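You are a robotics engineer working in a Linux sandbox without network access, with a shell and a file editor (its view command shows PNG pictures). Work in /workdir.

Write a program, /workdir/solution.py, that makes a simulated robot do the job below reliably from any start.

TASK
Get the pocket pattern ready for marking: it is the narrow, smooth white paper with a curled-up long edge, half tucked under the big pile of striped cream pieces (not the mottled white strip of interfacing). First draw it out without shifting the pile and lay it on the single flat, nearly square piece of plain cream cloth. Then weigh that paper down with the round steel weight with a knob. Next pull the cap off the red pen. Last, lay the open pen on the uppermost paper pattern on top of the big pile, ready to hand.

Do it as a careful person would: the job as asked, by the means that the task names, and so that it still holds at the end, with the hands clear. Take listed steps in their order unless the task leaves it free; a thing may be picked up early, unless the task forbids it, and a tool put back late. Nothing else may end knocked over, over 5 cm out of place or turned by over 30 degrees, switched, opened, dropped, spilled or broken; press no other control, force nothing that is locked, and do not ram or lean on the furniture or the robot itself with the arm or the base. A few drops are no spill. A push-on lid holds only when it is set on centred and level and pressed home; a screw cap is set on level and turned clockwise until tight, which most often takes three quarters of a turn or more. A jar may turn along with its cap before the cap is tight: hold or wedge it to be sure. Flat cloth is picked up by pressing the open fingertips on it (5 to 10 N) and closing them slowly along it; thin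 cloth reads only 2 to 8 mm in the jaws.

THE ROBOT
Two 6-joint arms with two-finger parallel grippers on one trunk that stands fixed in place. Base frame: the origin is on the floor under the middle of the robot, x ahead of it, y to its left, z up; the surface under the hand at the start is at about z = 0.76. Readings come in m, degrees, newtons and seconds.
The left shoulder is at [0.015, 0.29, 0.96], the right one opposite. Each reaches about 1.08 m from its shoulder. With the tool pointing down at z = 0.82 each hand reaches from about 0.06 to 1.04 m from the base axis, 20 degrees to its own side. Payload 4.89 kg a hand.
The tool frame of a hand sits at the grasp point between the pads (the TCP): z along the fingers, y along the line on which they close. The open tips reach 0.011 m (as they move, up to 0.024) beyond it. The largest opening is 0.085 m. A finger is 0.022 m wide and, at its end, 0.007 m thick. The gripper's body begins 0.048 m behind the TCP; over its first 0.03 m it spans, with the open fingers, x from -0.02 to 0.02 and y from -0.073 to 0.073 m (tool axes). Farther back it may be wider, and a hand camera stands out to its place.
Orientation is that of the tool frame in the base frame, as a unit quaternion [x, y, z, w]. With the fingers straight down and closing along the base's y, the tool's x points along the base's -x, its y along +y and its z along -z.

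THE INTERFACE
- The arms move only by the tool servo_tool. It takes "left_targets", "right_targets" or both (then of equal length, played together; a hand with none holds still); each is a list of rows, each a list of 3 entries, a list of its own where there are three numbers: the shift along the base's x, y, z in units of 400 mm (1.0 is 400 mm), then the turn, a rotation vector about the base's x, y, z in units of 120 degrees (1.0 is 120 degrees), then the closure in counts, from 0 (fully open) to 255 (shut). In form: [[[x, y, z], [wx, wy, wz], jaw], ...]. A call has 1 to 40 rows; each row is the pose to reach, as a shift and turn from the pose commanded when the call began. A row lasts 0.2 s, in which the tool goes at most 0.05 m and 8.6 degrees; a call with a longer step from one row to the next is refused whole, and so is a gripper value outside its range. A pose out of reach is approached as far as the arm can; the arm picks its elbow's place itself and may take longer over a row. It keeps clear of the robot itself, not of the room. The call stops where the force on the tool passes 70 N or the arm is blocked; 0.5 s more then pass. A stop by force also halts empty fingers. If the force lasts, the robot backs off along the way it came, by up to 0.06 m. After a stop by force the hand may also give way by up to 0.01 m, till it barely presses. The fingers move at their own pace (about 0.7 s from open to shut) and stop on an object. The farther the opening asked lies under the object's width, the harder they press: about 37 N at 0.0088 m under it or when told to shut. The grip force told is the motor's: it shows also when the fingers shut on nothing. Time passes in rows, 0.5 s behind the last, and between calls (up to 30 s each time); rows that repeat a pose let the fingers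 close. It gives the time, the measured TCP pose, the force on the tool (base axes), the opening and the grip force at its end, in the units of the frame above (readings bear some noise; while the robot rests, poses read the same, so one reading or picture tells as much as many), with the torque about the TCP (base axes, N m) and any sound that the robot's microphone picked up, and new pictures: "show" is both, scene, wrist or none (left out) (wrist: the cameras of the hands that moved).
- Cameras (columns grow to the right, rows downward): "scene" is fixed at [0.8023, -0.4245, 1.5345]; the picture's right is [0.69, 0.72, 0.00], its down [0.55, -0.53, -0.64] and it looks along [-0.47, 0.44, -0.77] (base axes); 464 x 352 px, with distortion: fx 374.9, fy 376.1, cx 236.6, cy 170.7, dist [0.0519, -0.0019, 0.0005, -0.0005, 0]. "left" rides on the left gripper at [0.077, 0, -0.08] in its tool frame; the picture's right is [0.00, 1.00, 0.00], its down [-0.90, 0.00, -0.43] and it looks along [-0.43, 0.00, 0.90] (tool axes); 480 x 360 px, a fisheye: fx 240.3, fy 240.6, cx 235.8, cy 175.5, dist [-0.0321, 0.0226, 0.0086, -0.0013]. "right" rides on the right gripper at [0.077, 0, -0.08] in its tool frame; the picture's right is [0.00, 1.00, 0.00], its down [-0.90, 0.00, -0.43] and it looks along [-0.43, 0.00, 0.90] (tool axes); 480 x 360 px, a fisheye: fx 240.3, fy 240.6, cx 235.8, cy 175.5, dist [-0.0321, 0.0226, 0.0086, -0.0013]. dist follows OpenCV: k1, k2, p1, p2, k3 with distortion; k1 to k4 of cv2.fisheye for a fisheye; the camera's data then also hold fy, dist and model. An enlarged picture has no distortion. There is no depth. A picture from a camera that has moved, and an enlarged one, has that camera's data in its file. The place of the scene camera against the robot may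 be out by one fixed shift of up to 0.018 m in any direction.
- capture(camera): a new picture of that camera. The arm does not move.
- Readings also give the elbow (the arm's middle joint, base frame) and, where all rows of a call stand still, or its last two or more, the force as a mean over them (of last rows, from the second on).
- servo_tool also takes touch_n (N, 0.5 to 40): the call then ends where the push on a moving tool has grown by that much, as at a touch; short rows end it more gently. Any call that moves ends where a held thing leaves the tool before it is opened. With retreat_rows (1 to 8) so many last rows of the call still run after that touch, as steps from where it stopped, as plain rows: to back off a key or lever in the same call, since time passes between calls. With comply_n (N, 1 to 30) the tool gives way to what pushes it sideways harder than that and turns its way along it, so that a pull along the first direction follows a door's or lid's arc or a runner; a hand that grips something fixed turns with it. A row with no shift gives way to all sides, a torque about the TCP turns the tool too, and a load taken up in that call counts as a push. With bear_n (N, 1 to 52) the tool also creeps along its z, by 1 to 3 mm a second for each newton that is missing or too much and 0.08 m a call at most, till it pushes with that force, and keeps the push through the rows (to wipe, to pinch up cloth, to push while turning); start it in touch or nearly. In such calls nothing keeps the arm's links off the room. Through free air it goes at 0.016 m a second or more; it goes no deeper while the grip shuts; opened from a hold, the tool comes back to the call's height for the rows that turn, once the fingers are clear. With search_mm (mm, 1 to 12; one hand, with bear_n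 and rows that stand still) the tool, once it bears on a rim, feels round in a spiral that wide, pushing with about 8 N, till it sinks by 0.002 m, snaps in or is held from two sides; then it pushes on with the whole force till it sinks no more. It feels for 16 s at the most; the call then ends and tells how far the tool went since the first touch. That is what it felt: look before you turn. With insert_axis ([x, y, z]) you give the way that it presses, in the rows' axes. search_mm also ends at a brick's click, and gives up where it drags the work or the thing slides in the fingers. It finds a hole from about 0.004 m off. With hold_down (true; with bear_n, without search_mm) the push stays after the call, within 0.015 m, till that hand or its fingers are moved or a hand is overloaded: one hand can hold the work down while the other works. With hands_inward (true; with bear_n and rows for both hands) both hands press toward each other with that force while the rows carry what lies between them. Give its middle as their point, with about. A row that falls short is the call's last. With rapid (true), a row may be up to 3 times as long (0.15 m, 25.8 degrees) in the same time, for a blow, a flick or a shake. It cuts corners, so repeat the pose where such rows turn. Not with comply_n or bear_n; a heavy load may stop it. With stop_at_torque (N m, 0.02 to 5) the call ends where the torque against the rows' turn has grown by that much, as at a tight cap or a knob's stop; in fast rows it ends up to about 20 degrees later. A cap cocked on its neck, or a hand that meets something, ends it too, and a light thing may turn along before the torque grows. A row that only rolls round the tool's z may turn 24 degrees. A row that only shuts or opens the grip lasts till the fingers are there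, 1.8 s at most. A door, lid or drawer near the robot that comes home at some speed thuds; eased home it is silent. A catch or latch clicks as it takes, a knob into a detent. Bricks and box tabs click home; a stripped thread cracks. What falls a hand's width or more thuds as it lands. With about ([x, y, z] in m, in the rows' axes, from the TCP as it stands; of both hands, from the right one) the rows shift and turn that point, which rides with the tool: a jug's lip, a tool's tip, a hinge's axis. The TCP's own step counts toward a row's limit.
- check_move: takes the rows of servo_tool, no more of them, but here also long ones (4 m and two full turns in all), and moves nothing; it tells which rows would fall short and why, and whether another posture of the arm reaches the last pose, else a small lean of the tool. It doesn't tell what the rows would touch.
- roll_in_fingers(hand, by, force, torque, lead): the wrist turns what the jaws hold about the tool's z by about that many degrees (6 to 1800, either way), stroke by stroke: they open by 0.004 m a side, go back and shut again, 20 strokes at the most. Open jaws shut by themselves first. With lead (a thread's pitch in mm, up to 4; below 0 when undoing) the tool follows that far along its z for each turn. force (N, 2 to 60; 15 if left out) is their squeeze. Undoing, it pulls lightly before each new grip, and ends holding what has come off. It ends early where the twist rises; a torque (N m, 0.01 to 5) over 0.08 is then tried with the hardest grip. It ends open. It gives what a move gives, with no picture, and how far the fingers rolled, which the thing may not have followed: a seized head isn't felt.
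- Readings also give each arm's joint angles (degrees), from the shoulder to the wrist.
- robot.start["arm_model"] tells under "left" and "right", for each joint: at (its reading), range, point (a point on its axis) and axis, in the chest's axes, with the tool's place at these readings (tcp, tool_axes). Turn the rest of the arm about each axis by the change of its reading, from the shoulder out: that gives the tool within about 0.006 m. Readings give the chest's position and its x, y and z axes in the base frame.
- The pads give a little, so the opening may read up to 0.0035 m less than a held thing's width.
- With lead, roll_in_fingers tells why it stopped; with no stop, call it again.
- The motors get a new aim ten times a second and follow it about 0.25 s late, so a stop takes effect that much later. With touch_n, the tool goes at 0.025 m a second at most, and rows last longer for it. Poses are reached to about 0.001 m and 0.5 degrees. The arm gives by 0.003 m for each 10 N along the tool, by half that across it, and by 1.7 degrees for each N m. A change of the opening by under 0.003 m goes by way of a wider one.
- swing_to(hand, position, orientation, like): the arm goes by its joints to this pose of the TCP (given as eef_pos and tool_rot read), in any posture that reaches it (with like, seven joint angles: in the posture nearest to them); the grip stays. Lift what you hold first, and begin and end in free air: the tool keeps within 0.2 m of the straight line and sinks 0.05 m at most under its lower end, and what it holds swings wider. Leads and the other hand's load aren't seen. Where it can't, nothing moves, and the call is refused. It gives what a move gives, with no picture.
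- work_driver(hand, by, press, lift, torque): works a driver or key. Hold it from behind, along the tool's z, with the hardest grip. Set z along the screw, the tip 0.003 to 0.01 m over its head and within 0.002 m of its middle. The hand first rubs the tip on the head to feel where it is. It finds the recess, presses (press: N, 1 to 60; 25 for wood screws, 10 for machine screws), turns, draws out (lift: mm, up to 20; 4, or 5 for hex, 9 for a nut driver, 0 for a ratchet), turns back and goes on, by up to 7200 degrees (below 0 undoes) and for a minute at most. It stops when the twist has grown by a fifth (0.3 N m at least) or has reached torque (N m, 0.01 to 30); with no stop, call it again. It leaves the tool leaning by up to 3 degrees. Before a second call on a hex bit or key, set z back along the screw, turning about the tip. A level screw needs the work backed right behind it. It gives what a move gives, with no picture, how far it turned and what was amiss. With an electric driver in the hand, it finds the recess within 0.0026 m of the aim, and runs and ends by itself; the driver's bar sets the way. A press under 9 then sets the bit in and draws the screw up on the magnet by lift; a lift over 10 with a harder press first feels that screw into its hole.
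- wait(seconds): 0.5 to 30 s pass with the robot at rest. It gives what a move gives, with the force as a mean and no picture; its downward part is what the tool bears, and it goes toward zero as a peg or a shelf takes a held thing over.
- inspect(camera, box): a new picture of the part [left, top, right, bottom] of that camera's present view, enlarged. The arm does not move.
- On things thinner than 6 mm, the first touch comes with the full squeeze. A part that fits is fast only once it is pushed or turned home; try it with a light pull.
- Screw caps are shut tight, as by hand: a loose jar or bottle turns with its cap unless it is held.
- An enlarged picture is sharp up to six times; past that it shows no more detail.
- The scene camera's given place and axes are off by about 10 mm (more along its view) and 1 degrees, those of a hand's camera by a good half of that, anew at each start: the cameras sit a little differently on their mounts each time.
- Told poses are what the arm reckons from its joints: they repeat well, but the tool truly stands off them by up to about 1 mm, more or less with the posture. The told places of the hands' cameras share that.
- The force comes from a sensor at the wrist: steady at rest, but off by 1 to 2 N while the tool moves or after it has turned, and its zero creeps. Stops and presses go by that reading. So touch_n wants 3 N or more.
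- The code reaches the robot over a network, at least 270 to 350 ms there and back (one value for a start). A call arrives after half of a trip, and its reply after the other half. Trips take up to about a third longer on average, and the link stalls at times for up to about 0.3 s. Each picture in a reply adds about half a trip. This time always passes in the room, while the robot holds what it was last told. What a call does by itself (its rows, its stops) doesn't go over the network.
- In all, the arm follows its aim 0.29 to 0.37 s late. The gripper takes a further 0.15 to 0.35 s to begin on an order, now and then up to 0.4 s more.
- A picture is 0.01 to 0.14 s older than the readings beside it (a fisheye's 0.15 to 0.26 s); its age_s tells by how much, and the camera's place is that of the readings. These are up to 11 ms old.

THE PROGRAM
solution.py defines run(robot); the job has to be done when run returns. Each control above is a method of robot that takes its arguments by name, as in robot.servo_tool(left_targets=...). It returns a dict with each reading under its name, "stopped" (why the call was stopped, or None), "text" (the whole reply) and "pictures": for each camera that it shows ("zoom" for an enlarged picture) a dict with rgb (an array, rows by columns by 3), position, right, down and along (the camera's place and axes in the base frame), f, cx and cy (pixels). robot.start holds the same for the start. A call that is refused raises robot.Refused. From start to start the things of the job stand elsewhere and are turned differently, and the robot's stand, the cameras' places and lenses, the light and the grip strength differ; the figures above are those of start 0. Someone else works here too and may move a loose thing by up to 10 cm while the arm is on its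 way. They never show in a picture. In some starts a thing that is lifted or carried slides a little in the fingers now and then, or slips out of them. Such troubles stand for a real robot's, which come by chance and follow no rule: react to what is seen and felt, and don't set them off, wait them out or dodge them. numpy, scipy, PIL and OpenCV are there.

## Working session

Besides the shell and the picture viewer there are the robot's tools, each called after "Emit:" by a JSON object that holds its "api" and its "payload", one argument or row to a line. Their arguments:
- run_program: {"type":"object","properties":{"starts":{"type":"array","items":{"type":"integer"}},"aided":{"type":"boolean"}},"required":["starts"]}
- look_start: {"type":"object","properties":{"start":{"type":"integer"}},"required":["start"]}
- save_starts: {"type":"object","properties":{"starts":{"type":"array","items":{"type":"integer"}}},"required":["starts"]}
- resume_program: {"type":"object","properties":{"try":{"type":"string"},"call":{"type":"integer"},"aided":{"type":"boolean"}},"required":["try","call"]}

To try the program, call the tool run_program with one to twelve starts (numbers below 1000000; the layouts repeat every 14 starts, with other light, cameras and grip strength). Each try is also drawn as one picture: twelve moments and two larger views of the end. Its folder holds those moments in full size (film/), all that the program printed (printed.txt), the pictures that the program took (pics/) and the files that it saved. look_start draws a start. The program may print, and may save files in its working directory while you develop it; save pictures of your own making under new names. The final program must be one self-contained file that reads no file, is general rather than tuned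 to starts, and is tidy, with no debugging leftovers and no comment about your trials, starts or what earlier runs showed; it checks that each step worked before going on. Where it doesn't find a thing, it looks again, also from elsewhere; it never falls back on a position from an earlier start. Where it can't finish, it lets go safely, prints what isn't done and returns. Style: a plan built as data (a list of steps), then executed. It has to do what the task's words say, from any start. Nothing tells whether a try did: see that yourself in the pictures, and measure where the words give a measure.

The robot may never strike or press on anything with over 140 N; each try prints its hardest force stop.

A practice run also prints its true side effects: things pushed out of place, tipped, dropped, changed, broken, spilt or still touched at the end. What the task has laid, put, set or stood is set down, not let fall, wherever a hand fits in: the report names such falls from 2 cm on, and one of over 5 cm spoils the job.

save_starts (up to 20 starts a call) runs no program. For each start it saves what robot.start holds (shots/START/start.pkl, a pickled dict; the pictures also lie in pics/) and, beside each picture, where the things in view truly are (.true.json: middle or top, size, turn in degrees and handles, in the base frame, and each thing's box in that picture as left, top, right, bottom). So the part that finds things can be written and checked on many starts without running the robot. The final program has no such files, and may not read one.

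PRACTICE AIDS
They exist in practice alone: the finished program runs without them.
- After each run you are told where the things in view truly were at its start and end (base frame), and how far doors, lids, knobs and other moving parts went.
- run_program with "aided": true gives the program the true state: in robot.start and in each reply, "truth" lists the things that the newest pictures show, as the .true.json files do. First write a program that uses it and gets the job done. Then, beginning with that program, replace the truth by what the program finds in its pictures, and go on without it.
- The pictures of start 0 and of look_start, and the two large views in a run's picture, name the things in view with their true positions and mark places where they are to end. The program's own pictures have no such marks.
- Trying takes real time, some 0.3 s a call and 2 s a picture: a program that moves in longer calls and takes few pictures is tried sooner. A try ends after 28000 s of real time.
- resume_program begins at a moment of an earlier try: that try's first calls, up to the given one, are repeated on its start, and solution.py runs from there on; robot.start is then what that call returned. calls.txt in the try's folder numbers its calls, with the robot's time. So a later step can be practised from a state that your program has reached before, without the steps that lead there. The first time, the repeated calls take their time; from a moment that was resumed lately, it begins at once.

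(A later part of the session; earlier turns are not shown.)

```bash
cd /workdir && cat dev/job.py
```

```text
# ---------------------------------------------------------------- getting about

TRAVEL_Z = TABLE_Z + 0.1    # a grasp point this high keeps the fingers over everything
RIGHT_REST = np.array([0.45, -0.58, 1.03])
LEFT_REST = np.array([0.45, 0.25, 1.03])
# Spots over which the left hand looks for things: those near the robot, and those further out.
NEAR_LOOKOUTS = [(0.38, 0.1), (0.36, -0.15), (0.38, 0.35), (0.56, 0.15), (0.56, -0.12)]
FAR_LOOKOUTS = [(0.56, -0.1), (0.5, -0.25), (0.6, 0.12), (0.38, 0.1), (0.38, 0.35)]
LOOKOUT_Z = TABLE_Z + 0.32
TOUCH_N = 3.0


@dataclass
class Bench:
    """The arms, and what has been seen of the things."""
    arms: Arms
    cloth: Optional[np.ndarray] = None          # corners
    paper: Optional[Paper] = None               # as last seen off the cloth
    weight_spot: Optional[np.ndarray] = None    # on the laid paper
    weight: Optional[np.ndarray] = None
    pen: Optional[Stick] = None
    cap: Optional[np.ndarray] = None            # where the right hand gripped the cap
    pile: Optional[np.ndarray] = None           # outline
    pattern: Optional[np.ndarray] = None        # outline of the uppermost pattern
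    pattern_middle: Optional[np.ndarray] = None
    held: Optional[str] = None                  # what the left hand holds


def need(thing, complaint):
    if thing is None or thing is False:
        raise Setback(complaint)
    return thing


def reachable_facing(degrees):
    """That heading if the left wrist can turn to it, else the opposite one."""
    degrees = (degrees + 180) % 360 - 180
    if LEFT_FACING[0] <= degrees <= LEFT_FACING[1]:
        return degrees
    return degrees - np.copysign(180, degrees)


def reach(arms, hand, position, rotation=None, gap=None, speed=0.24):
    """Move through free air, and make sure that the hand got there."""
    stopped = arms.move(hand, position, rotation, gap, speed)
    if stopped or np.linalg.norm(arms.pos(hand) - position) > 0.005:
        raise Setback(f"the {hand} hand did not get to its place ({stopped or 'out of reach'})")


def rise(arms, hand, z=TRAVEL_Z):
    if arms.pos(hand)[2] < z - 0.005:
        arms.move(hand, at_height(arms.pos(hand), z), speed=0.15)


def travel(arms, position, rotation, gap=None):
    """Take the empty left hand over the things on the table, as near to a pose as it gets."""
    if apart(arms.pos("left"), position) > 0.03:
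        rise(arms, "left")
    now, then = arms.facing("left"), heading(rotation.apply([-1.0, 0.0, 0.0]))
    if abs(now - then) > 150:
        arms.move("left", rotation=attitude((now + then) / 2))
    stopped = arms.move("left", position, rotation, gap)
    if stopped and "force" in stopped:
        raise Setback(f"the left hand met something on its way ({stopped})")


def hover(arms, target, height, back, facing=0.0, roll=0.0, gap=FULL_GAP):
    """Hold the left camera that high over a point and that far short of it."""
    grasp_point = target + UP * (height - CAMERA_UP) + direction(facing) * (CAMERA_BACK - back)
    travel(arms, grasp_point, attitude(facing, roll=roll), gap)


def search(arms, lookouts, finder, name):
    """Look from one spot after another till the finder sees its thing."""
    for spot in lookouts:
        travel(arms, at_height(spot, LOOKOUT_Z), attitude(), FULL_GAP)
        found = finder(arms.look())
        if found is not None:
            return found
    raise Setback(f"{name} is nowhere to be seen")


def feel_down(arms, hand, depth, speed=0.015):
    """Lower a hand till it or its load touches something, and tell whether it did."""
    stopped = arms.shift(hand, -UP * depth, speed, touch_n=TOUCH_N)
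    return bool(stopped) and "force" in stopped


def ease_onto(arms, hand, position):
    """Bring open fingers down round a thing; where they meet its support early, just clear of that."""
    if arms.move(hand, position, speed=0.025, touch_n=TOUCH_N + 1) and arms.pos(hand)[2] > position[2] + 0.001:
        arms.shift(hand, UP * 0.003)


def holds(arms, hand, widths):
    return bool(widths[0] <= arms.gap(hand) <= widths[1])


def carry(bench, position, widths, rotation=None, speed=0.12):
    """Move what the left hand holds, and make sure that it is still held."""
    arms = bench.arms
    stopped = arms.move("left", position, rotation, speed=speed)
    if not holds(arms, "left", widths):
        name, bench.held = bench.held, None
        raise Setback(f"{name} slipped out of the fingers")
    if np.linalg.norm(arms.pos("left") - position) > 0.005:
        raise Setback(f"{bench.held} did not get to its place ({stopped or 'out of reach'})")


def let_go(bench):
    """Set down whatever is held, open both hands and lift them clear."""
    arms = bench.arms
    if arms.jaw["right"] == 0:
        arms.grip("right", PEN_GAP)
    if arms.pos("right")[2] < TRAVEL_Z + 0.05:
        rest_right(arms)
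    if bench.held:
        feel_down(arms, "left", max(0.005, arms.tip("left")[2] - TABLE_Z + 0.003), 0.025)
        if bench.held == "the paper":
            arms.shift("left", UP * PAPER_RELEASE_HEIGHT)
            release_paper(bench)
        bench.held = None
    if arms.jaw["left"] == 0:
        arms.grip("left", arms.gap("left") + 0.014)
    rise(arms, "left")


def rest_right(arms):
    rise(arms, "right")
    arms.move("right", RIGHT_REST, attitude())


# ---------------------------------------------------------------- looking the table over

def calibrate(bench):
    """Find the cloth, and use its edges to correct the mount of the left hand's camera."""
    arms = bench.arms
    arms.move_both({"left": (at_height(NEAR_LOOKOUTS[0], LOOKOUT_Z), attitude(), FULL_GAP),
                    "right": (RIGHT_REST, attitude(), PEN_GAP)})
    overview = arms.look()
    corners = find_cloth(overview)
    if corners is None:
        corners = search(arms, NEAR_LOOKOUTS[1:], find_cloth, "the square cloth")
    views = [arms.zoom(corners)]
    for facing in (45.0, -60.0):
        hover(arms, corners.mean(axis=0), 0.3, 0.03, facing)
        views.append(arms.zoom(corners))
    mount, disagreement = fit_mount(views, corners)
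    need(disagreement < 0.001, "the views of the cloth do not agree")
    arms.mount = mount
    for view in views + [overview]:
        view.remount(mount)
    bench.cloth = need(find_cloth(views[0]), "the square cloth is not in plain view")
    bench.weight, bench.pen = find_weight(overview), find_pen(overview)


def view_cloth(bench):
    """A fresh picture of the cloth from above; its corners are noted anew."""
    arms = bench.arms
    for _ in range(2):
        hover(arms, bench.cloth.mean(axis=0), 0.28, 0.04)
        view = arms.zoom(bench.cloth, 0.025)
        corners = find_cloth(view)
        if corners is not None:
            bench.cloth = corners
            return view
        bench.cloth = search(arms, NEAR_LOOKOUTS, find_cloth, "the square cloth")
    raise Setback("the square cloth is not in plain view")


def study_pile(bench):
    """Find the uppermost pattern on the pile and its height, and the paper beside it."""
    arms = bench.arms

    def pattern_in(overview):
        bench.pile = find_pile(overview, bench.cloth)
        if bench.pile is None:
            return None
        view = arms.zoom(bench.pile, 0.06)
        found = find_top_pattern(view, TABLE_Z + 0.02)
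        bench.paper = find_paper(view)
        return None if found is None else (view, *found)

    first, outline, middle = search(arms, FAR_LOOKOUTS, pattern_in, "the pattern on the pile")
    hover(arms, middle + [0.0, 0.06, 0.0], 0.24, 0.04)
    second = arms.zoom(outline, 0.06)
    z = need(matching_height([first, second], middle), "the pile's height is not clear")
    bench.pattern, bench.pattern_middle = need(find_top_pattern(second, z), "the pile's top is not clear")


# ---------------------------------------------------------------- the paper

SCOOP_ROLL = 50.0           # the hand leans this far, so that the paper is hardly bent
SCOOP_GAP = 0.016
SCOOP_FROM_CORNER = 0.018
SCOOP_RUN_UP = 0.008
SCOOP_DEPTH = 0.013
PAPER_WIDTH = 0.07
PAPER_RELEASE_HEIGHT = 0.008
PAPER_GRIP = (0.0, 0.005)


def measure_paper(bench):
    """The paper with its curled edge in space, from a look from above and one from the side."""
    arms = bench.arms

    def paper_in(overview):
        pile = find_pile(overview, bench.cloth)
        return find_paper(overview) or (None if pile is None else find_paper(arms.zoom(pile, 0.06)))

    rough = bench.paper or search(arms, FAR_LOOKOUTS, paper_in, "the pocket pattern")
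    bench.paper = None
    middle = at_height((rough.start + rough.end) / 2, TABLE_Z)
    facing = (heading(rough.end - rough.start) + 90) % 180 - 90
    side = np.sign(np.cross(direction(facing), rough.outward)[2])
    views = []
    for aside, height, roll in ((0.0, 0.2, 0.0), (0.13, 0.18, 40.0)):
        hover(arms, middle + rough.outward * aside, height, 0.05, facing, side * roll, 0.06)
        views.append(arms.zoom(rough.outline[::10], 0.035))
    papers = [need(find_paper(view, middle), "the pocket pattern is not in plain view") for view in views]
    return need(edge_in_space(views, papers), "the paper's curled edge is not clear")


def release_paper(bench):
    """Open the leaning hand a little and draw its lower finger out from under the paper."""
    arms = bench.arms
    arms.grip("left", 0.012)
    bench.held = None
    arms.shift("left", -level(arms.rot("left").apply(UP)) * 0.027, 0.03)


def laying_pose(bench, to_middle, contact):
    """A pose in which the held paper lies in the middle of the cloth and the arm can back off.

    Best is the paper square with the cloth, the hand leaning away from the robot.
    """
    arms = bench.arms
    sides = bench.cloth - np.roll(bench.cloth, 1, axis=0)
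    away = heading(sides[np.argmax(sides[:, 0])])
    lean = heading(-arms.rot("left").apply(UP))
    for swing in (0, 25, 50, -25, 75, -50):
        turn = Rotation.from_euler("z", away + swing - lean, degrees=True)
        rotation = turn * arms.rot("left")
        tip = at_height(bench.cloth.mean(axis=0) - turn.apply(to_middle), contact + PAPER_RELEASE_HEIGHT)
        laid, back = tip - tip_offset(rotation, 0.0), direction(away + swing)
        over = at_height(laid - back * 0.02, arms.pos("left")[2])
        if arms.can_reach("left", [over, laid, laid + back * 0.035, at_height(laid + back * 0.035, TRAVEL_Z)], rotation):
            return over, laid, rotation
    raise Setback("the arm cannot lay the paper on the cloth")


def lay_paper(bench):
    """Slide a finger under the paper's curled edge, draw it out and lay it on the cloth."""
    arms = bench.arms
    paper = measure_paper(bench)
    along, outward = level(paper.end - paper.start), paper.outward
    facing = reachable_facing(heading(along))
    side = np.sign(np.cross(direction(facing), outward)[2])
    rotation = attitude(facing, roll=side * SCOOP_ROLL)
    on_table = TABLE_Z + FINGER_END * np.sin(np.radians(SCOOP_ROLL))
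    pinch = at_height(paper.start + along * SCOOP_FROM_CORNER, on_table)

    start = pinch + outward * SCOOP_RUN_UP - tip_offset(rotation, SCOOP_GAP, side)
    travel(arms, start + UP * 0.04, rotation, SCOOP_GAP)
    reach(arms, "left", start + UP * 0.006, rotation, speed=0.1)
    need(feel_down(arms, "left", 0.01, 0.006), "the finger did not meet the table")
    need(bool(arms.pos("left")[2] < start[2] + 0.003), "something lies beside the paper's edge")
    contact = arms.tip("left", side)[2]
    arms.shift("left", -outward * (SCOOP_RUN_UP + SCOOP_DEPTH / 2), 0.015)
    arms.shift("left", -outward * SCOOP_DEPTH / 2 + UP * 0.001, 0.015)
    arms.grip("left", 0.0)
    bench.held = "the paper"

    carry(bench, arms.pos("left") + outward * 0.045 + UP * 0.004, PAPER_GRIP, speed=0.035)
    carry(bench, arms.pos("left") + outward * 0.01 + UP * 0.047, PAPER_GRIP)
    span = (paper.outline - pinch) @ along
    to_middle = along * (span.min() + span.max()) / 2 - outward * (PAPER_WIDTH / 2 - SCOOP_DEPTH)
    over, laid, rotation = laying_pose(bench, to_middle, contact)
    carry(bench, over, PAPER_GRIP, rotation, speed=0.13)
    carry(bench, laid, PAPER_GRIP, speed=0.06)
    release_paper(bench)


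def laid_paper(bench, view):
    """The paper's outline on the cloth, or None; a picture filled by the cloth is the least glaring."""
    middle = bench.cloth.mean(axis=0)
    closer = bench.arms.zoom(middle + 0.8 * (bench.cloth - middle), 0.0)
    found = find_laid_paper(closer, bench.cloth) or find_laid_paper(view, bench.cloth)
    if found is None:
        return None
    outline, bench.weight_spot = found
    return outline


def paper_is_laid(bench):
    return laid_paper(bench, view_cloth(bench)) is not None


# ---------------------------------------------------------------- the weight

KNOB_GAP = 0.044
KNOB_GRIP = (0.01, 0.021)
KNOB_TIP_HEIGHT = 0.013     # the fingertips stay just over the disc
WEIGHT_LIFT = 0.019


def knob_attitude(bench, weight):
    """A way to turn the hand in which it reaches both the weight and its place on the paper."""
    way = [at_height(weight, TRAVEL_Z), at_height(weight, TABLE_Z + 0.03), at_height(bench.weight_spot, TABLE_Z + 0.03)]
    for facing in (0.0, -45.0, -90.0, 45.0, -135.0):
        if bench.arms.can_reach("left", way, attitude(facing)):
            return attitude(facing)
    raise Setback("the weight is out of reach")


def sight_weight(bench):
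    """Hold the open fingers just over the knob, and tell where the weight stands now."""
    arms = bench.arms
    weight = bench.weight
    for _ in range(5):
        if weight is None:
            weight = search(arms, NEAR_LOOKOUTS, find_weight, "the weight")
        travel(arms, at_height(weight, TABLE_Z + 0.072), knob_attitude(bench, weight), KNOB_GAP)
        expected, weight = weight, find_weight(arms.look())
        if weight is None:
            weight = find_weight(arms.zoom(expected, 0.04))
        if weight is not None and apart(weight, expected) < 0.006:
            return weight
    raise Setback("the weight is not in plain view")


def weigh_down(bench):
    """Take the weight by its knob and set it on the paper."""
    arms = bench.arms
    weight = sight_weight(bench)
    bench.weight = None
    grasp = at_height(weight, TABLE_Z + KNOB_TIP_HEIGHT + tip_reach(0.016))
    reach(arms, "left", at_height(weight, TABLE_Z + 0.057), speed=0.1)
    ease_onto(arms, "left", grasp)
    arms.grip("left", 0.0)
    need(holds(arms, "left", KNOB_GRIP), "the fingers missed the knob")
    bench.held = "the weight"
    carrying_z = arms.pos("left")[2] + WEIGHT_LIFT
    carry(bench, at_height(grasp, carrying_z), KNOB_GRIP, speed=0.06)
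    carry(bench, at_height(bench.weight_spot, carrying_z), KNOB_GRIP)
    need(feel_down(arms, "left", WEIGHT_LIFT + 0.006), "the weight did not come to rest")
    arms.grip("left", KNOB_GAP)
    bench.held = None


def paper_is_weighted(bench):
    view = view_cloth(bench)
    paper = need(laid_paper(bench, view), "the paper is not in plain view on the cloth")
    bench.weight = find_weight(view)
    return bench.weight is not None and depth_inside(paper, bench.weight) > 0.75 * WEIGHT_RADIUS


# ---------------------------------------------------------------- the pen

PEN_LEAN = 15.0             # the two hands lean apart by this much each
PEN_GAP = 0.034
BARREL_GRIP = (0.006, 0.015)
CAP_GRIP = (0.009, 0.018)
HOLD_FROM_REAR = 0.047
OPEN_PEN_LENGTH = 0.135
CAP_PULL = 0.055
AXIS_OVER_TIP = 0.0014      # with it the fingers' lower corners stay just over the table
PILE_RIM = 0.025


def pen_grasp(point, facing):
    """The pose in which leaning fingers hold that point of the pen's axis."""
    rotation = attitude(facing, PEN_LEAN)
    return point - UP * AXIS_OVER_TIP - tip_offset(rotation, 2 * PEN_RADIUS), rotation


def pen_axis_point(arms):
    """The point of the held pen's axis between the left fingers."""
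    return arms.tip("left") + UP * AXIS_OVER_TIP


def support_under(bench, point):
    """The height of what lies under a point: the table, the pile or its sloping rim."""
    share = np.clip(depth_inside(bench.pile, point) / PILE_RIM, 0, 1)
    return TABLE_Z + share * (bench.pattern_middle[2] - TABLE_Z)


def sight_pen(bench):
    """Look at the pen from close above till it lies still where it was expected."""
    arms = bench.arms
    pen, bench.pen = bench.pen, None
    for _ in range(5):
        if pen is None:
            pen = search(arms, NEAR_LOOKOUTS, find_pen, "the red pen")
        base = support_under(bench, pen.middle)
        facing = (heading(pen.along) + 170) % 180 - 170
        hover(arms, at_height(pen.middle, base), 0.17, 0.055, facing, gap=0.06)
        expected, pen = pen, find_pen(arms.look(), pen.middle, base)
        if pen is not None and apart(pen.middle, expected.middle) < 0.015 and abs(pen.along @ expected.along) > 0.97:
            return find_pen(arms.zoom(pen.ends), pen.middle, base) or pen
    raise Setback("the red pen is not in plain view")


def take_pen(bench, pen):
    """Grip the barrel with the left hand."""
    arms = bench.arms
    facing = reachable_facing(heading(pen.along))
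    along = direction(facing)
    grasp, rotation = pen_grasp(pen.middle - along * (pen.length / 2 - HOLD_FROM_REAR), facing)
    sink = pen.middle[2] - PEN_RADIUS - TABLE_Z
    near_pile = depth_inside(bench.pile, grasp) > -PEN_GAP
    clearance = 0.018 + near_pile * (bench.pattern_middle[2] - TABLE_Z - sink)
    travel(arms, grasp + UP * (clearance + 0.022), rotation, PEN_GAP)
    reach(arms, "left", grasp + UP * clearance, rotation, speed=0.1)
    overhang = pen_overhang(arms.look(), at_height(arms.tip("left"), pen.middle[2]), along)
    need(overhang is not None and abs(overhang - HOLD_FROM_REAR) < 0.015, "the pen is no longer under the fingers")
    ease_onto(arms, "left", grasp - UP * sink)
    arms.grip("left", 0.0)
    need(holds(arms, "left", BARREL_GRIP), "the fingers missed the pen")
    bench.held = "the pen"


def held_overhang(bench):
    arms = bench.arms
    return need(pen_overhang(arms.look(), pen_axis_point(arms), direction(arms.facing("left"))),
                "the pen does not sit well in the fingers")


def set_pen_down(bench, depth):
    arms = bench.arms
    need(feel_down(arms, "left", depth, 0.012), "the pen did not come to rest")
    arms.shift("left", UP * 0.0015)
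    arms.grip("left", 0.022)
    bench.held = None
    rise(arms, "left")


def uncap(bench):
    """Hold the cap on the table with the right hand and draw the pen out of it with the left."""
    arms = bench.arms
    pen = sight_pen(bench)
    take_pen(bench, pen)
    overhang = held_overhang(bench)
    facing = arms.facing("left")
    along = direction(facing)
    cap = pen_axis_point(arms) + along * (pen.length - overhang - CAP_LENGTH / 2)
    grasp, rotation = pen_grasp(cap, facing + 180)
    reach(arms, "right", grasp + along * 0.04 + UP * 0.09, rotation, PEN_GAP)
    reach(arms, "right", grasp + UP * 0.018, rotation, speed=0.12)
    ease_onto(arms, "right", grasp)
    arms.grip("right", 0.0)
    need(holds(arms, "right", CAP_GRIP), "the fingers missed the cap")
    bench.cap = cap
    carry(bench, arms.pos("left") - along * CAP_PULL + UP * 0.003, BARREL_GRIP, speed=0.025)
    need(holds(arms, "right", CAP_GRIP), "the cap slipped out of the fingers")
    arms.grip("right", PEN_GAP)


def cap_is_off(bench):
    """The cap must be seen lying by itself, by the right hand as it backs away or else by the left."""
    arms = bench.arms
    if bench.cap is None:
        return False
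    if bench.held:
        rise(arms, "right", TRAVEL_Z + 0.01)
        view = arms.look("right")
        rest_right(arms)
    else:
        hover(arms, bench.cap, 0.2, 0.05, arms.facing("left"), gap=0.06)
        view = arms.look()
    sticks = red_sticks(view, bench.cap, bench.cap[2] - PEN_RADIUS)
    return any(stick.length < 1.6 * CAP_LENGTH and apart(stick.middle, bench.cap) < 0.06 for stick in sticks)


def lay_pen(bench):
    """Lay the open pen across the middle of the uppermost pattern."""
    arms = bench.arms
    if not bench.held:
        take_pen(bench, sight_pen(bench))
    above = bench.pattern_middle[2] + 0.018
    carry(bench, arms.pos("left") + UP * max(0.012, above - arms.tip("left")[2]), BARREL_GRIP, speed=0.08)
    to_middle = direction(arms.facing("left")) * (OPEN_PEN_LENGTH / 2 - held_overhang(bench))
    shift = at_height(bench.pattern_middle - to_middle - pen_axis_point(arms), 0.0)
    carry(bench, arms.pos("left") + shift, BARREL_GRIP)
    set_pen_down(bench, arms.tip("left")[2] - bench.pattern_middle[2] + 0.005)


def pen_is_laid(bench):
    arms = bench.arms
    hover(arms, bench.pattern_middle, 0.2, 0.06, arms.facing("left"), gap=0.06)
    bench.pen = find_pen(arms.look(), bench.pattern_middle, bench.pattern_middle[2])
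    return (bench.pen is not None and depth_inside(bench.pattern, bench.pen.middle) > 0.04
            and all(depth_inside(bench.pattern, end) > -0.005 for end in bench.pen.ends))


def withdraw(bench):
    travel(bench.arms, LEFT_REST, attitude())


# ---------------------------------------------------------------- the plan

@dataclass
class Step:
    name: str
    act: Callable
    check: Optional[Callable] = None
    tries: int = 3


PLAN = [
    Step("find the square cloth and calibrate the camera on it", calibrate),
    Step("find the pile and its uppermost pattern", study_pile),
    Step("draw out the pocket pattern and lay it on the cloth", lay_paper, paper_is_laid, tries=5),
    Step("weigh the paper down", weigh_down, paper_is_weighted, tries=12),
    Step("pull the cap off the pen", uncap, cap_is_off, tries=8),
    Step("lay the open pen on the uppermost pattern", lay_pen, pen_is_laid, tries=12),
    Step("take the hands clear", withdraw),
]


def attempt(step, part, bench):
    """Run a step's act or check; after a setback, let go safely and give False."""
    try:
        outcome = part(bench)
        return outcome is None or bool(outcome)
    except (Setback, bench.arms.robot.Refused) as setback:
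        print(f"{step.name}: {setback}")
        let_go(bench)
        return False


def carry_out(step, bench):
    """Try a step till its check holds, and tell whether it came to that."""
    for _ in range(step.tries):
        acted = attempt(step, step.act, bench)
        if acted if step.check is None else attempt(step, step.check, bench):
            return True
        let_go(bench)
    return False


def run(robot):
    bench = Bench(Arms(robot))
    for number, step in enumerate(PLAN):
        if not carry_out(step, bench):
            print("Not done: " + "; ".join(left.name for left in PLAN[number:]))
            return
    print("All steps are done.")
```

```bash
cd /workdir && cat dev/core.py
```

```text
"""Get the pocket pattern ready for marking.

The left hand does the looking and the carrying; the right hand holds the cap.
All places come from the left hand's camera, whose mount is first calibrated on
the edges of the square cloth.  The job is the list PLAN at the end of the file.
"""
from dataclasses import dataclass
from functools import cached_property
from typing import Callable, Optional

import cv2
import numpy as np
from scipy import ndimage
from scipy.optimize import least_squares
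from scipy.spatial.transform import Rotation

TABLE_Z = 0.76
UP = np.array([0.0, 0.0, 1.0])

# Gripper geometry, in metres.
FULL_GAP = 0.085
FINGER_WIDTH = 0.022
FINGER_END = 0.007
CAMERA_BACK = 0.077         # the camera sits this far behind the way it faces ...
CAMERA_UP = 0.08            # ... and this far above the grasp point
LEFT_FACING = (-170.0, 95.0)  # headings that the left wrist can turn to, degrees


class Setback(Exception):
    """A step did not work; it may be tried again."""


# ---------------------------------------------------------------- geometry

def unit(vector):
    return np.asarray(vector, float) / np.linalg.norm(vector)


def at_height(point, z):
    return np.array([point[0], point[1], z])


def level(vector):
    """The horizontal direction of a vector."""
    return unit([vector[0], vector[1], 0.0])


def heading(vector):
    return float(np.degrees(np.arctan2(vector[1], vector[0])))


def direction(degrees):
    return np.array([np.cos(np.radians(degrees)), np.sin(np.radians(degrees)), 0.0])


def apart(a, b):
    """The horizontal distance between two points."""
    return float(np.hypot(a[0] - b[0], a[1] - b[1]))


def attitude(facing=0.0, lean=0.0, roll=0.0):
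    """Fingers down, with the camera facing that heading.

    lean swings the fingers forward; roll swings them to the right.
    """
    return (Rotation.from_euler("z", facing, degrees=True) * Rotation.from_quat([0, 1, 0, 0])
            * Rotation.from_euler("YX", [-lean, roll], degrees=True))


def tip_reach(gap):
    """How far the fingertips stand beyond the grasp point at that opening."""
    sine = gap / 2 / 0.057 - 0.105
    return 0.011 + 0.057 * (np.sqrt(1 - sine ** 2) - 0.766)


def tip_offset(rotation, gap, side=0):
    """From the grasp point to a pad's tip (side +1 or -1) or to between both (0)."""
    return rotation.apply([0.0, side * gap / 2, tip_reach(gap)])


# ---------------------------------------------------------------- pictures

class View:
    """A picture of a hand's camera, with that camera's corrected pose."""

    def __init__(self, picture, tool_pos, tool_rot, gap, mount):
        self.picture = picture
        self.rgb = picture["rgb"]
        self.tool_pos, self.tool_rot, self.gap = tool_pos, tool_rot, gap
        self.focal = np.array([picture["f"], picture.get("fy", picture["f"])])
        self.centre = np.array([picture["cx"], picture["cy"]])
        self.fisheye = picture["dist"] if picture.get("model") == "fisheye" else None
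        self.remount(mount)

    def remount(self, mount):
        """Correct the told pose by a shift and a turn in the camera's own axes."""
        axes = np.column_stack([self.picture[name] for name in ("right", "down", "along")])
        self.position = np.asarray(self.picture["position"]) + axes @ mount[:3]
        self.axes = axes @ Rotation.from_rotvec(mount[3:]).as_matrix()

    def _bend(self, angle):
        return 1 + sum(k * angle ** (2 * i + 2) for i, k in enumerate(self.fisheye))

    def pixels(self, points):
        local = (np.asarray(points, float) - self.position) @ self.axes
        if self.fisheye is None:
            flat = local[..., :2] / np.maximum(local[..., 2:], 1e-3)
        else:
            radius = np.maximum(np.linalg.norm(local[..., :2], axis=-1, keepdims=True), 1e-9)
            angle = np.minimum(np.arctan2(radius, local[..., 2:]), 1.5)
            flat = local[..., :2] / radius * angle * self._bend(angle)
        return self.centre + self.focal * flat

    def rays(self, pixels):
        flat = (np.asarray(pixels, float) - self.centre) / self.focal
        if self.fisheye is not None:
            bent = np.maximum(np.linalg.norm(flat, axis=-1, keepdims=True), 1e-9)
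            angle = bent
            for _ in range(8):
                angle = bent / self._bend(angle)
            flat = flat / bent * np.tan(angle)
        local = np.concatenate([flat, np.ones_like(flat[..., :1])], axis=-1)
        return (local / np.linalg.norm(local, axis=-1, keepdims=True)) @ self.axes.T

    def on_plane(self, pixels, z):
        rays = self.rays(pixels)
        return self.position + rays * (z - self.position[2]) / rays[..., 2:]

    @cached_property
    def clear(self):
        """The pixels that show the room, not the gripper or the lens's rim."""
        mask = np.ones(self.rgb.shape[:2], np.uint8)
        if self.fisheye is not None:
            rows, cols = np.indices(mask.shape)
            mask[np.hypot(cols - self.centre[0], rows - self.centre[1]) > 1.02 * self.focal[0]] = 0
        half, reach = self.gap / 2, tip_reach(self.gap)
        boxes = [((-0.024, 0.024), (-0.075, 0.075), (-0.075, -0.045))]
        for side in (-1, 1):
            boxes.append(((-0.014, 0.014), (side * (half - 0.003), side * (half + 0.016)),
                          (reach - 0.045, reach + 0.004)))
            boxes.append(((-0.022, 0.022), (side * (half - 0.012), side * (half + 0.035)),
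                          (-0.06, reach - 0.036)))
        for xs, ys, zs in boxes:
            lattice = np.stack(np.meshgrid(*(np.linspace(*span, 4) for span in (xs, ys, zs))), -1)
            outline = self.pixels(self.tool_pos + self.tool_rot.apply(lattice.reshape(-1, 3)))
            cv2.fillConvexPoly(mask, cv2.convexHull(np.clip(outline, -5e3, 5e3).astype(np.int32)), 0)
        return mask


class Chart:
    """A view redrawn as a level plane seen from above: rows run along x, columns along y."""

    def __init__(self, view, middle, half, cell, z=TABLE_Z):
        self.view, self.cell, self.z = view, cell, z
        self.origin = np.asarray(middle[:2], float) - half
        size = int(round(2 * half / cell)) + 1
        where = view.pixels(self.points(np.moveaxis(np.indices((size, size)), 0, -1)))
        where = np.clip(where, -10, 5e3).astype(np.float32)
        self.rgb = cv2.remap(view.rgb.astype(np.float32), where, None, cv2.INTER_LINEAR,
                             borderMode=cv2.BORDER_REPLICATE)
        self.seen = cv2.remap(view.clear, where, None, cv2.INTER_NEAREST) > 0
        self.grey = self.rgb.mean(axis=2)

    def points(self, cells):
        flat = self.origin + np.asarray(cells, float) * self.cell
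        return np.concatenate([flat, np.full_like(flat[..., :1], self.z)], axis=-1)

    def cells(self, points):
        return (np.asarray(points, float)[..., :2] - self.origin) / self.cell

    def sample(self, layer, points):
        cells = np.moveaxis(self.cells(points), -1, 0)
        return ndimage.map_coordinates(layer.astype(np.float32), cells, order=1, mode="nearest")

    def smooth(self, layer, metres):
        return cv2.GaussianBlur(layer.astype(np.float32), (0, 0), metres / self.cell)

    def disc(self, metres):
        size = 2 * max(1, int(round(metres / self.cell))) + 1
        return cv2.getStructuringElement(cv2.MORPH_ELLIPSE, (size, size))

    def morph(self, mask, operation, metres):
        return cv2.morphologyEx(mask.astype(np.uint8), operation, self.disc(metres)) > 0

    def patches(self, mask, least, most=np.inf):
        """The connected parts of a mask with an area in that range, largest first."""
        count, labels, stats, _ = cv2.connectedComponentsWithStats(mask.astype(np.uint8), connectivity=4)
        areas = stats[:, cv2.CC_STAT_AREA] * self.cell ** 2
        order = [i for i in np.argsort(-areas) if i > 0 and least <= areas[i] <= most]
        return [labels == i for i in order]

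    def area(self, mask):
        return float(mask.sum()) * self.cell ** 2

    def inside(self, mask):
        return self.points(np.argwhere(mask))

    def outline(self, mask):
        contours, _ = cv2.findContours(mask.astype(np.uint8), cv2.RETR_EXTERNAL, cv2.CHAIN_APPROX_NONE)
        return self.points(max(contours, key=len)[:, 0, ::-1])

    def polygon(self, corners):
        mask = np.zeros(self.grey.shape, np.uint8)
        cv2.fillPoly(mask, [np.round(self.cells(corners)[:, ::-1]).astype(np.int32)], 1)
        return mask > 0

    def cut_off(self, mask):
        """The share of a patch's rim at which the picture ends."""
        rim = self.morph(mask, cv2.MORPH_DILATE, 2 * self.cell) & ~mask
        shown = self.seen.copy()
        shown[[0, -1], :] = shown[:, [0, -1]] = False
        return float((rim & ~shown).sum() + (mask & ~shown).sum()) / max(1, rim.sum())


# ---------------------------------------------------------------- the arms

class Arms:
    """Moves and pictures, in metres and rotations instead of the robot's rows."""

    def __init__(self, robot):
        self.robot = robot
        self.state = robot.start
        self.mount = np.zeros(6)
        self.jaw = {hand: 0.0 if self.state[hand + "_grip_force"] > 5 else self.gap(hand)
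                    for hand in ("left", "right")}
        self.lens = robot.start["pictures"]["left"]
        to_tool = self.rot("left").inv()
        self.lens_place = to_tool.apply(self.lens["position"] - self.pos("left"))
        self.lens_axes = {name: to_tool.apply(self.lens[name]) for name in ("right", "down", "along")}

    def pos(self, hand):
        return np.array(self.state[hand + "_eef_pos"])

    def rot(self, hand):
        return Rotation.from_quat(self.state[hand + "_tool_rot"])

    def gap(self, hand):
        return self.state[hand + "_finger_gap"]

    def facing(self, hand):
        return heading(self.rot(hand).apply([-1.0, 0.0, 0.0]))

    def tip(self, hand, side=0):
        return self.pos(hand) + tip_offset(self.rot(hand), self.gap(hand), side)

    def _way(self, hand, position, rotation, gap=None):
        """The shift, the turn in degrees and the opening that take a hand to a pose."""
        shift = np.zeros(3) if position is None else position - self.pos(hand)
        turn = np.zeros(3) if rotation is None else (rotation * self.rot(hand).inv()).as_rotvec(degrees=True)
        return shift, turn, self.jaw[hand] if gap is None else gap

    @staticmethod
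    def _row(shift, turn, gap):
        return [(shift / 0.4).tolist(), (turn / 120).tolist(), float(np.clip(255 * (1 - gap / FULL_GAP), 0, 255))]

    def _rows(self, goals, speed, eased):
        ways = {hand: self._way(hand, *goal) for hand, goal in goals.items()}
        length = max(max(np.linalg.norm(shift) / (0.2 * speed), np.linalg.norm(turn) / 8.3)
                     for shift, turn, _ in ways.values())
        steps = np.ones(int(np.clip(np.ceil(length), 1, 36)))
        if eased and length > 1:
            steps = np.concatenate([[0.4], steps[1:], [0.5, 0.15]])
        shares = np.cumsum(steps) / steps.sum()
        return {hand + "_targets": [self._row(shift * share, turn * share, gap) for share in shares]
                for hand, (shift, turn, gap) in ways.items()}

    def can_reach(self, hand, positions, rotation):
        """Whether a hand gets to these places one after another, turned like that."""
        rows = [self._row(*self._way(hand, position, rotation)) for position in positions]
        return "fall short" not in self.robot.check_move(**{hand + "_targets": rows})["text"]

    def move_both(self, goals, speed=0.24, **options):
        """Play goals, each hand: (position, rotation, gap) with None for "as it is".

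        Returns why the call was stopped, or None.
        """
        self.state = self.robot.servo_tool(**self._rows(goals, speed, "touch_n" not in options), **options)
        for hand, (_, _, gap) in goals.items():
            if gap is not None:
                self.jaw[hand] = gap
        return self.state["stopped"]

    def move(self, hand, position=None, rotation=None, gap=None, speed=0.24, **options):
        return self.move_both({hand: (position, rotation, gap)}, speed, **options)

    def shift(self, hand, by, speed=0.1, **options):
        return self.move(hand, self.pos(hand) + by, speed=speed, **options)

    def grip(self, hand, gap):
        """Open or shut the fingers, and tell the opening that they came to."""
        self.move(hand, gap=gap)
        return self.gap(hand)

    def _view(self, reply, name, hand):
        self.state = {**self.state, **reply}
        mount = self.mount if hand == "left" else np.zeros(6)
        return View(reply["pictures"][name], self.pos(hand), self.rot(hand), self.gap(hand), mount)

    def look(self, hand="left"):
        return self._view(self.robot.capture(camera=hand), hand, hand)

    def zoom(self, points, margin=0.02):
        """An enlarged picture of the left hand's camera that takes in these points."""
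        rotation = self.rot("left")
        wide = dict(self.lens, position=self.pos("left") + rotation.apply(self.lens_place),
                    **{name: rotation.apply(axis) for name, axis in self.lens_axes.items()})
        around = np.atleast_2d(points)[:, None] + margin * np.array([direction(a) for a in range(0, 360, 45)])
        pixels = View(wide, None, None, None, self.mount).pixels(around.reshape(-1, 3))
        size = self.lens["rgb"].shape[1::-1]
        box = np.concatenate([np.clip(pixels.min(axis=0), 0, np.subtract(size, 40)),
                              np.clip(pixels.max(axis=0), 40, size)])
        return self._view(self.robot.inspect(camera="left", box=[int(edge) for edge in box]), "zoom", "left")
```

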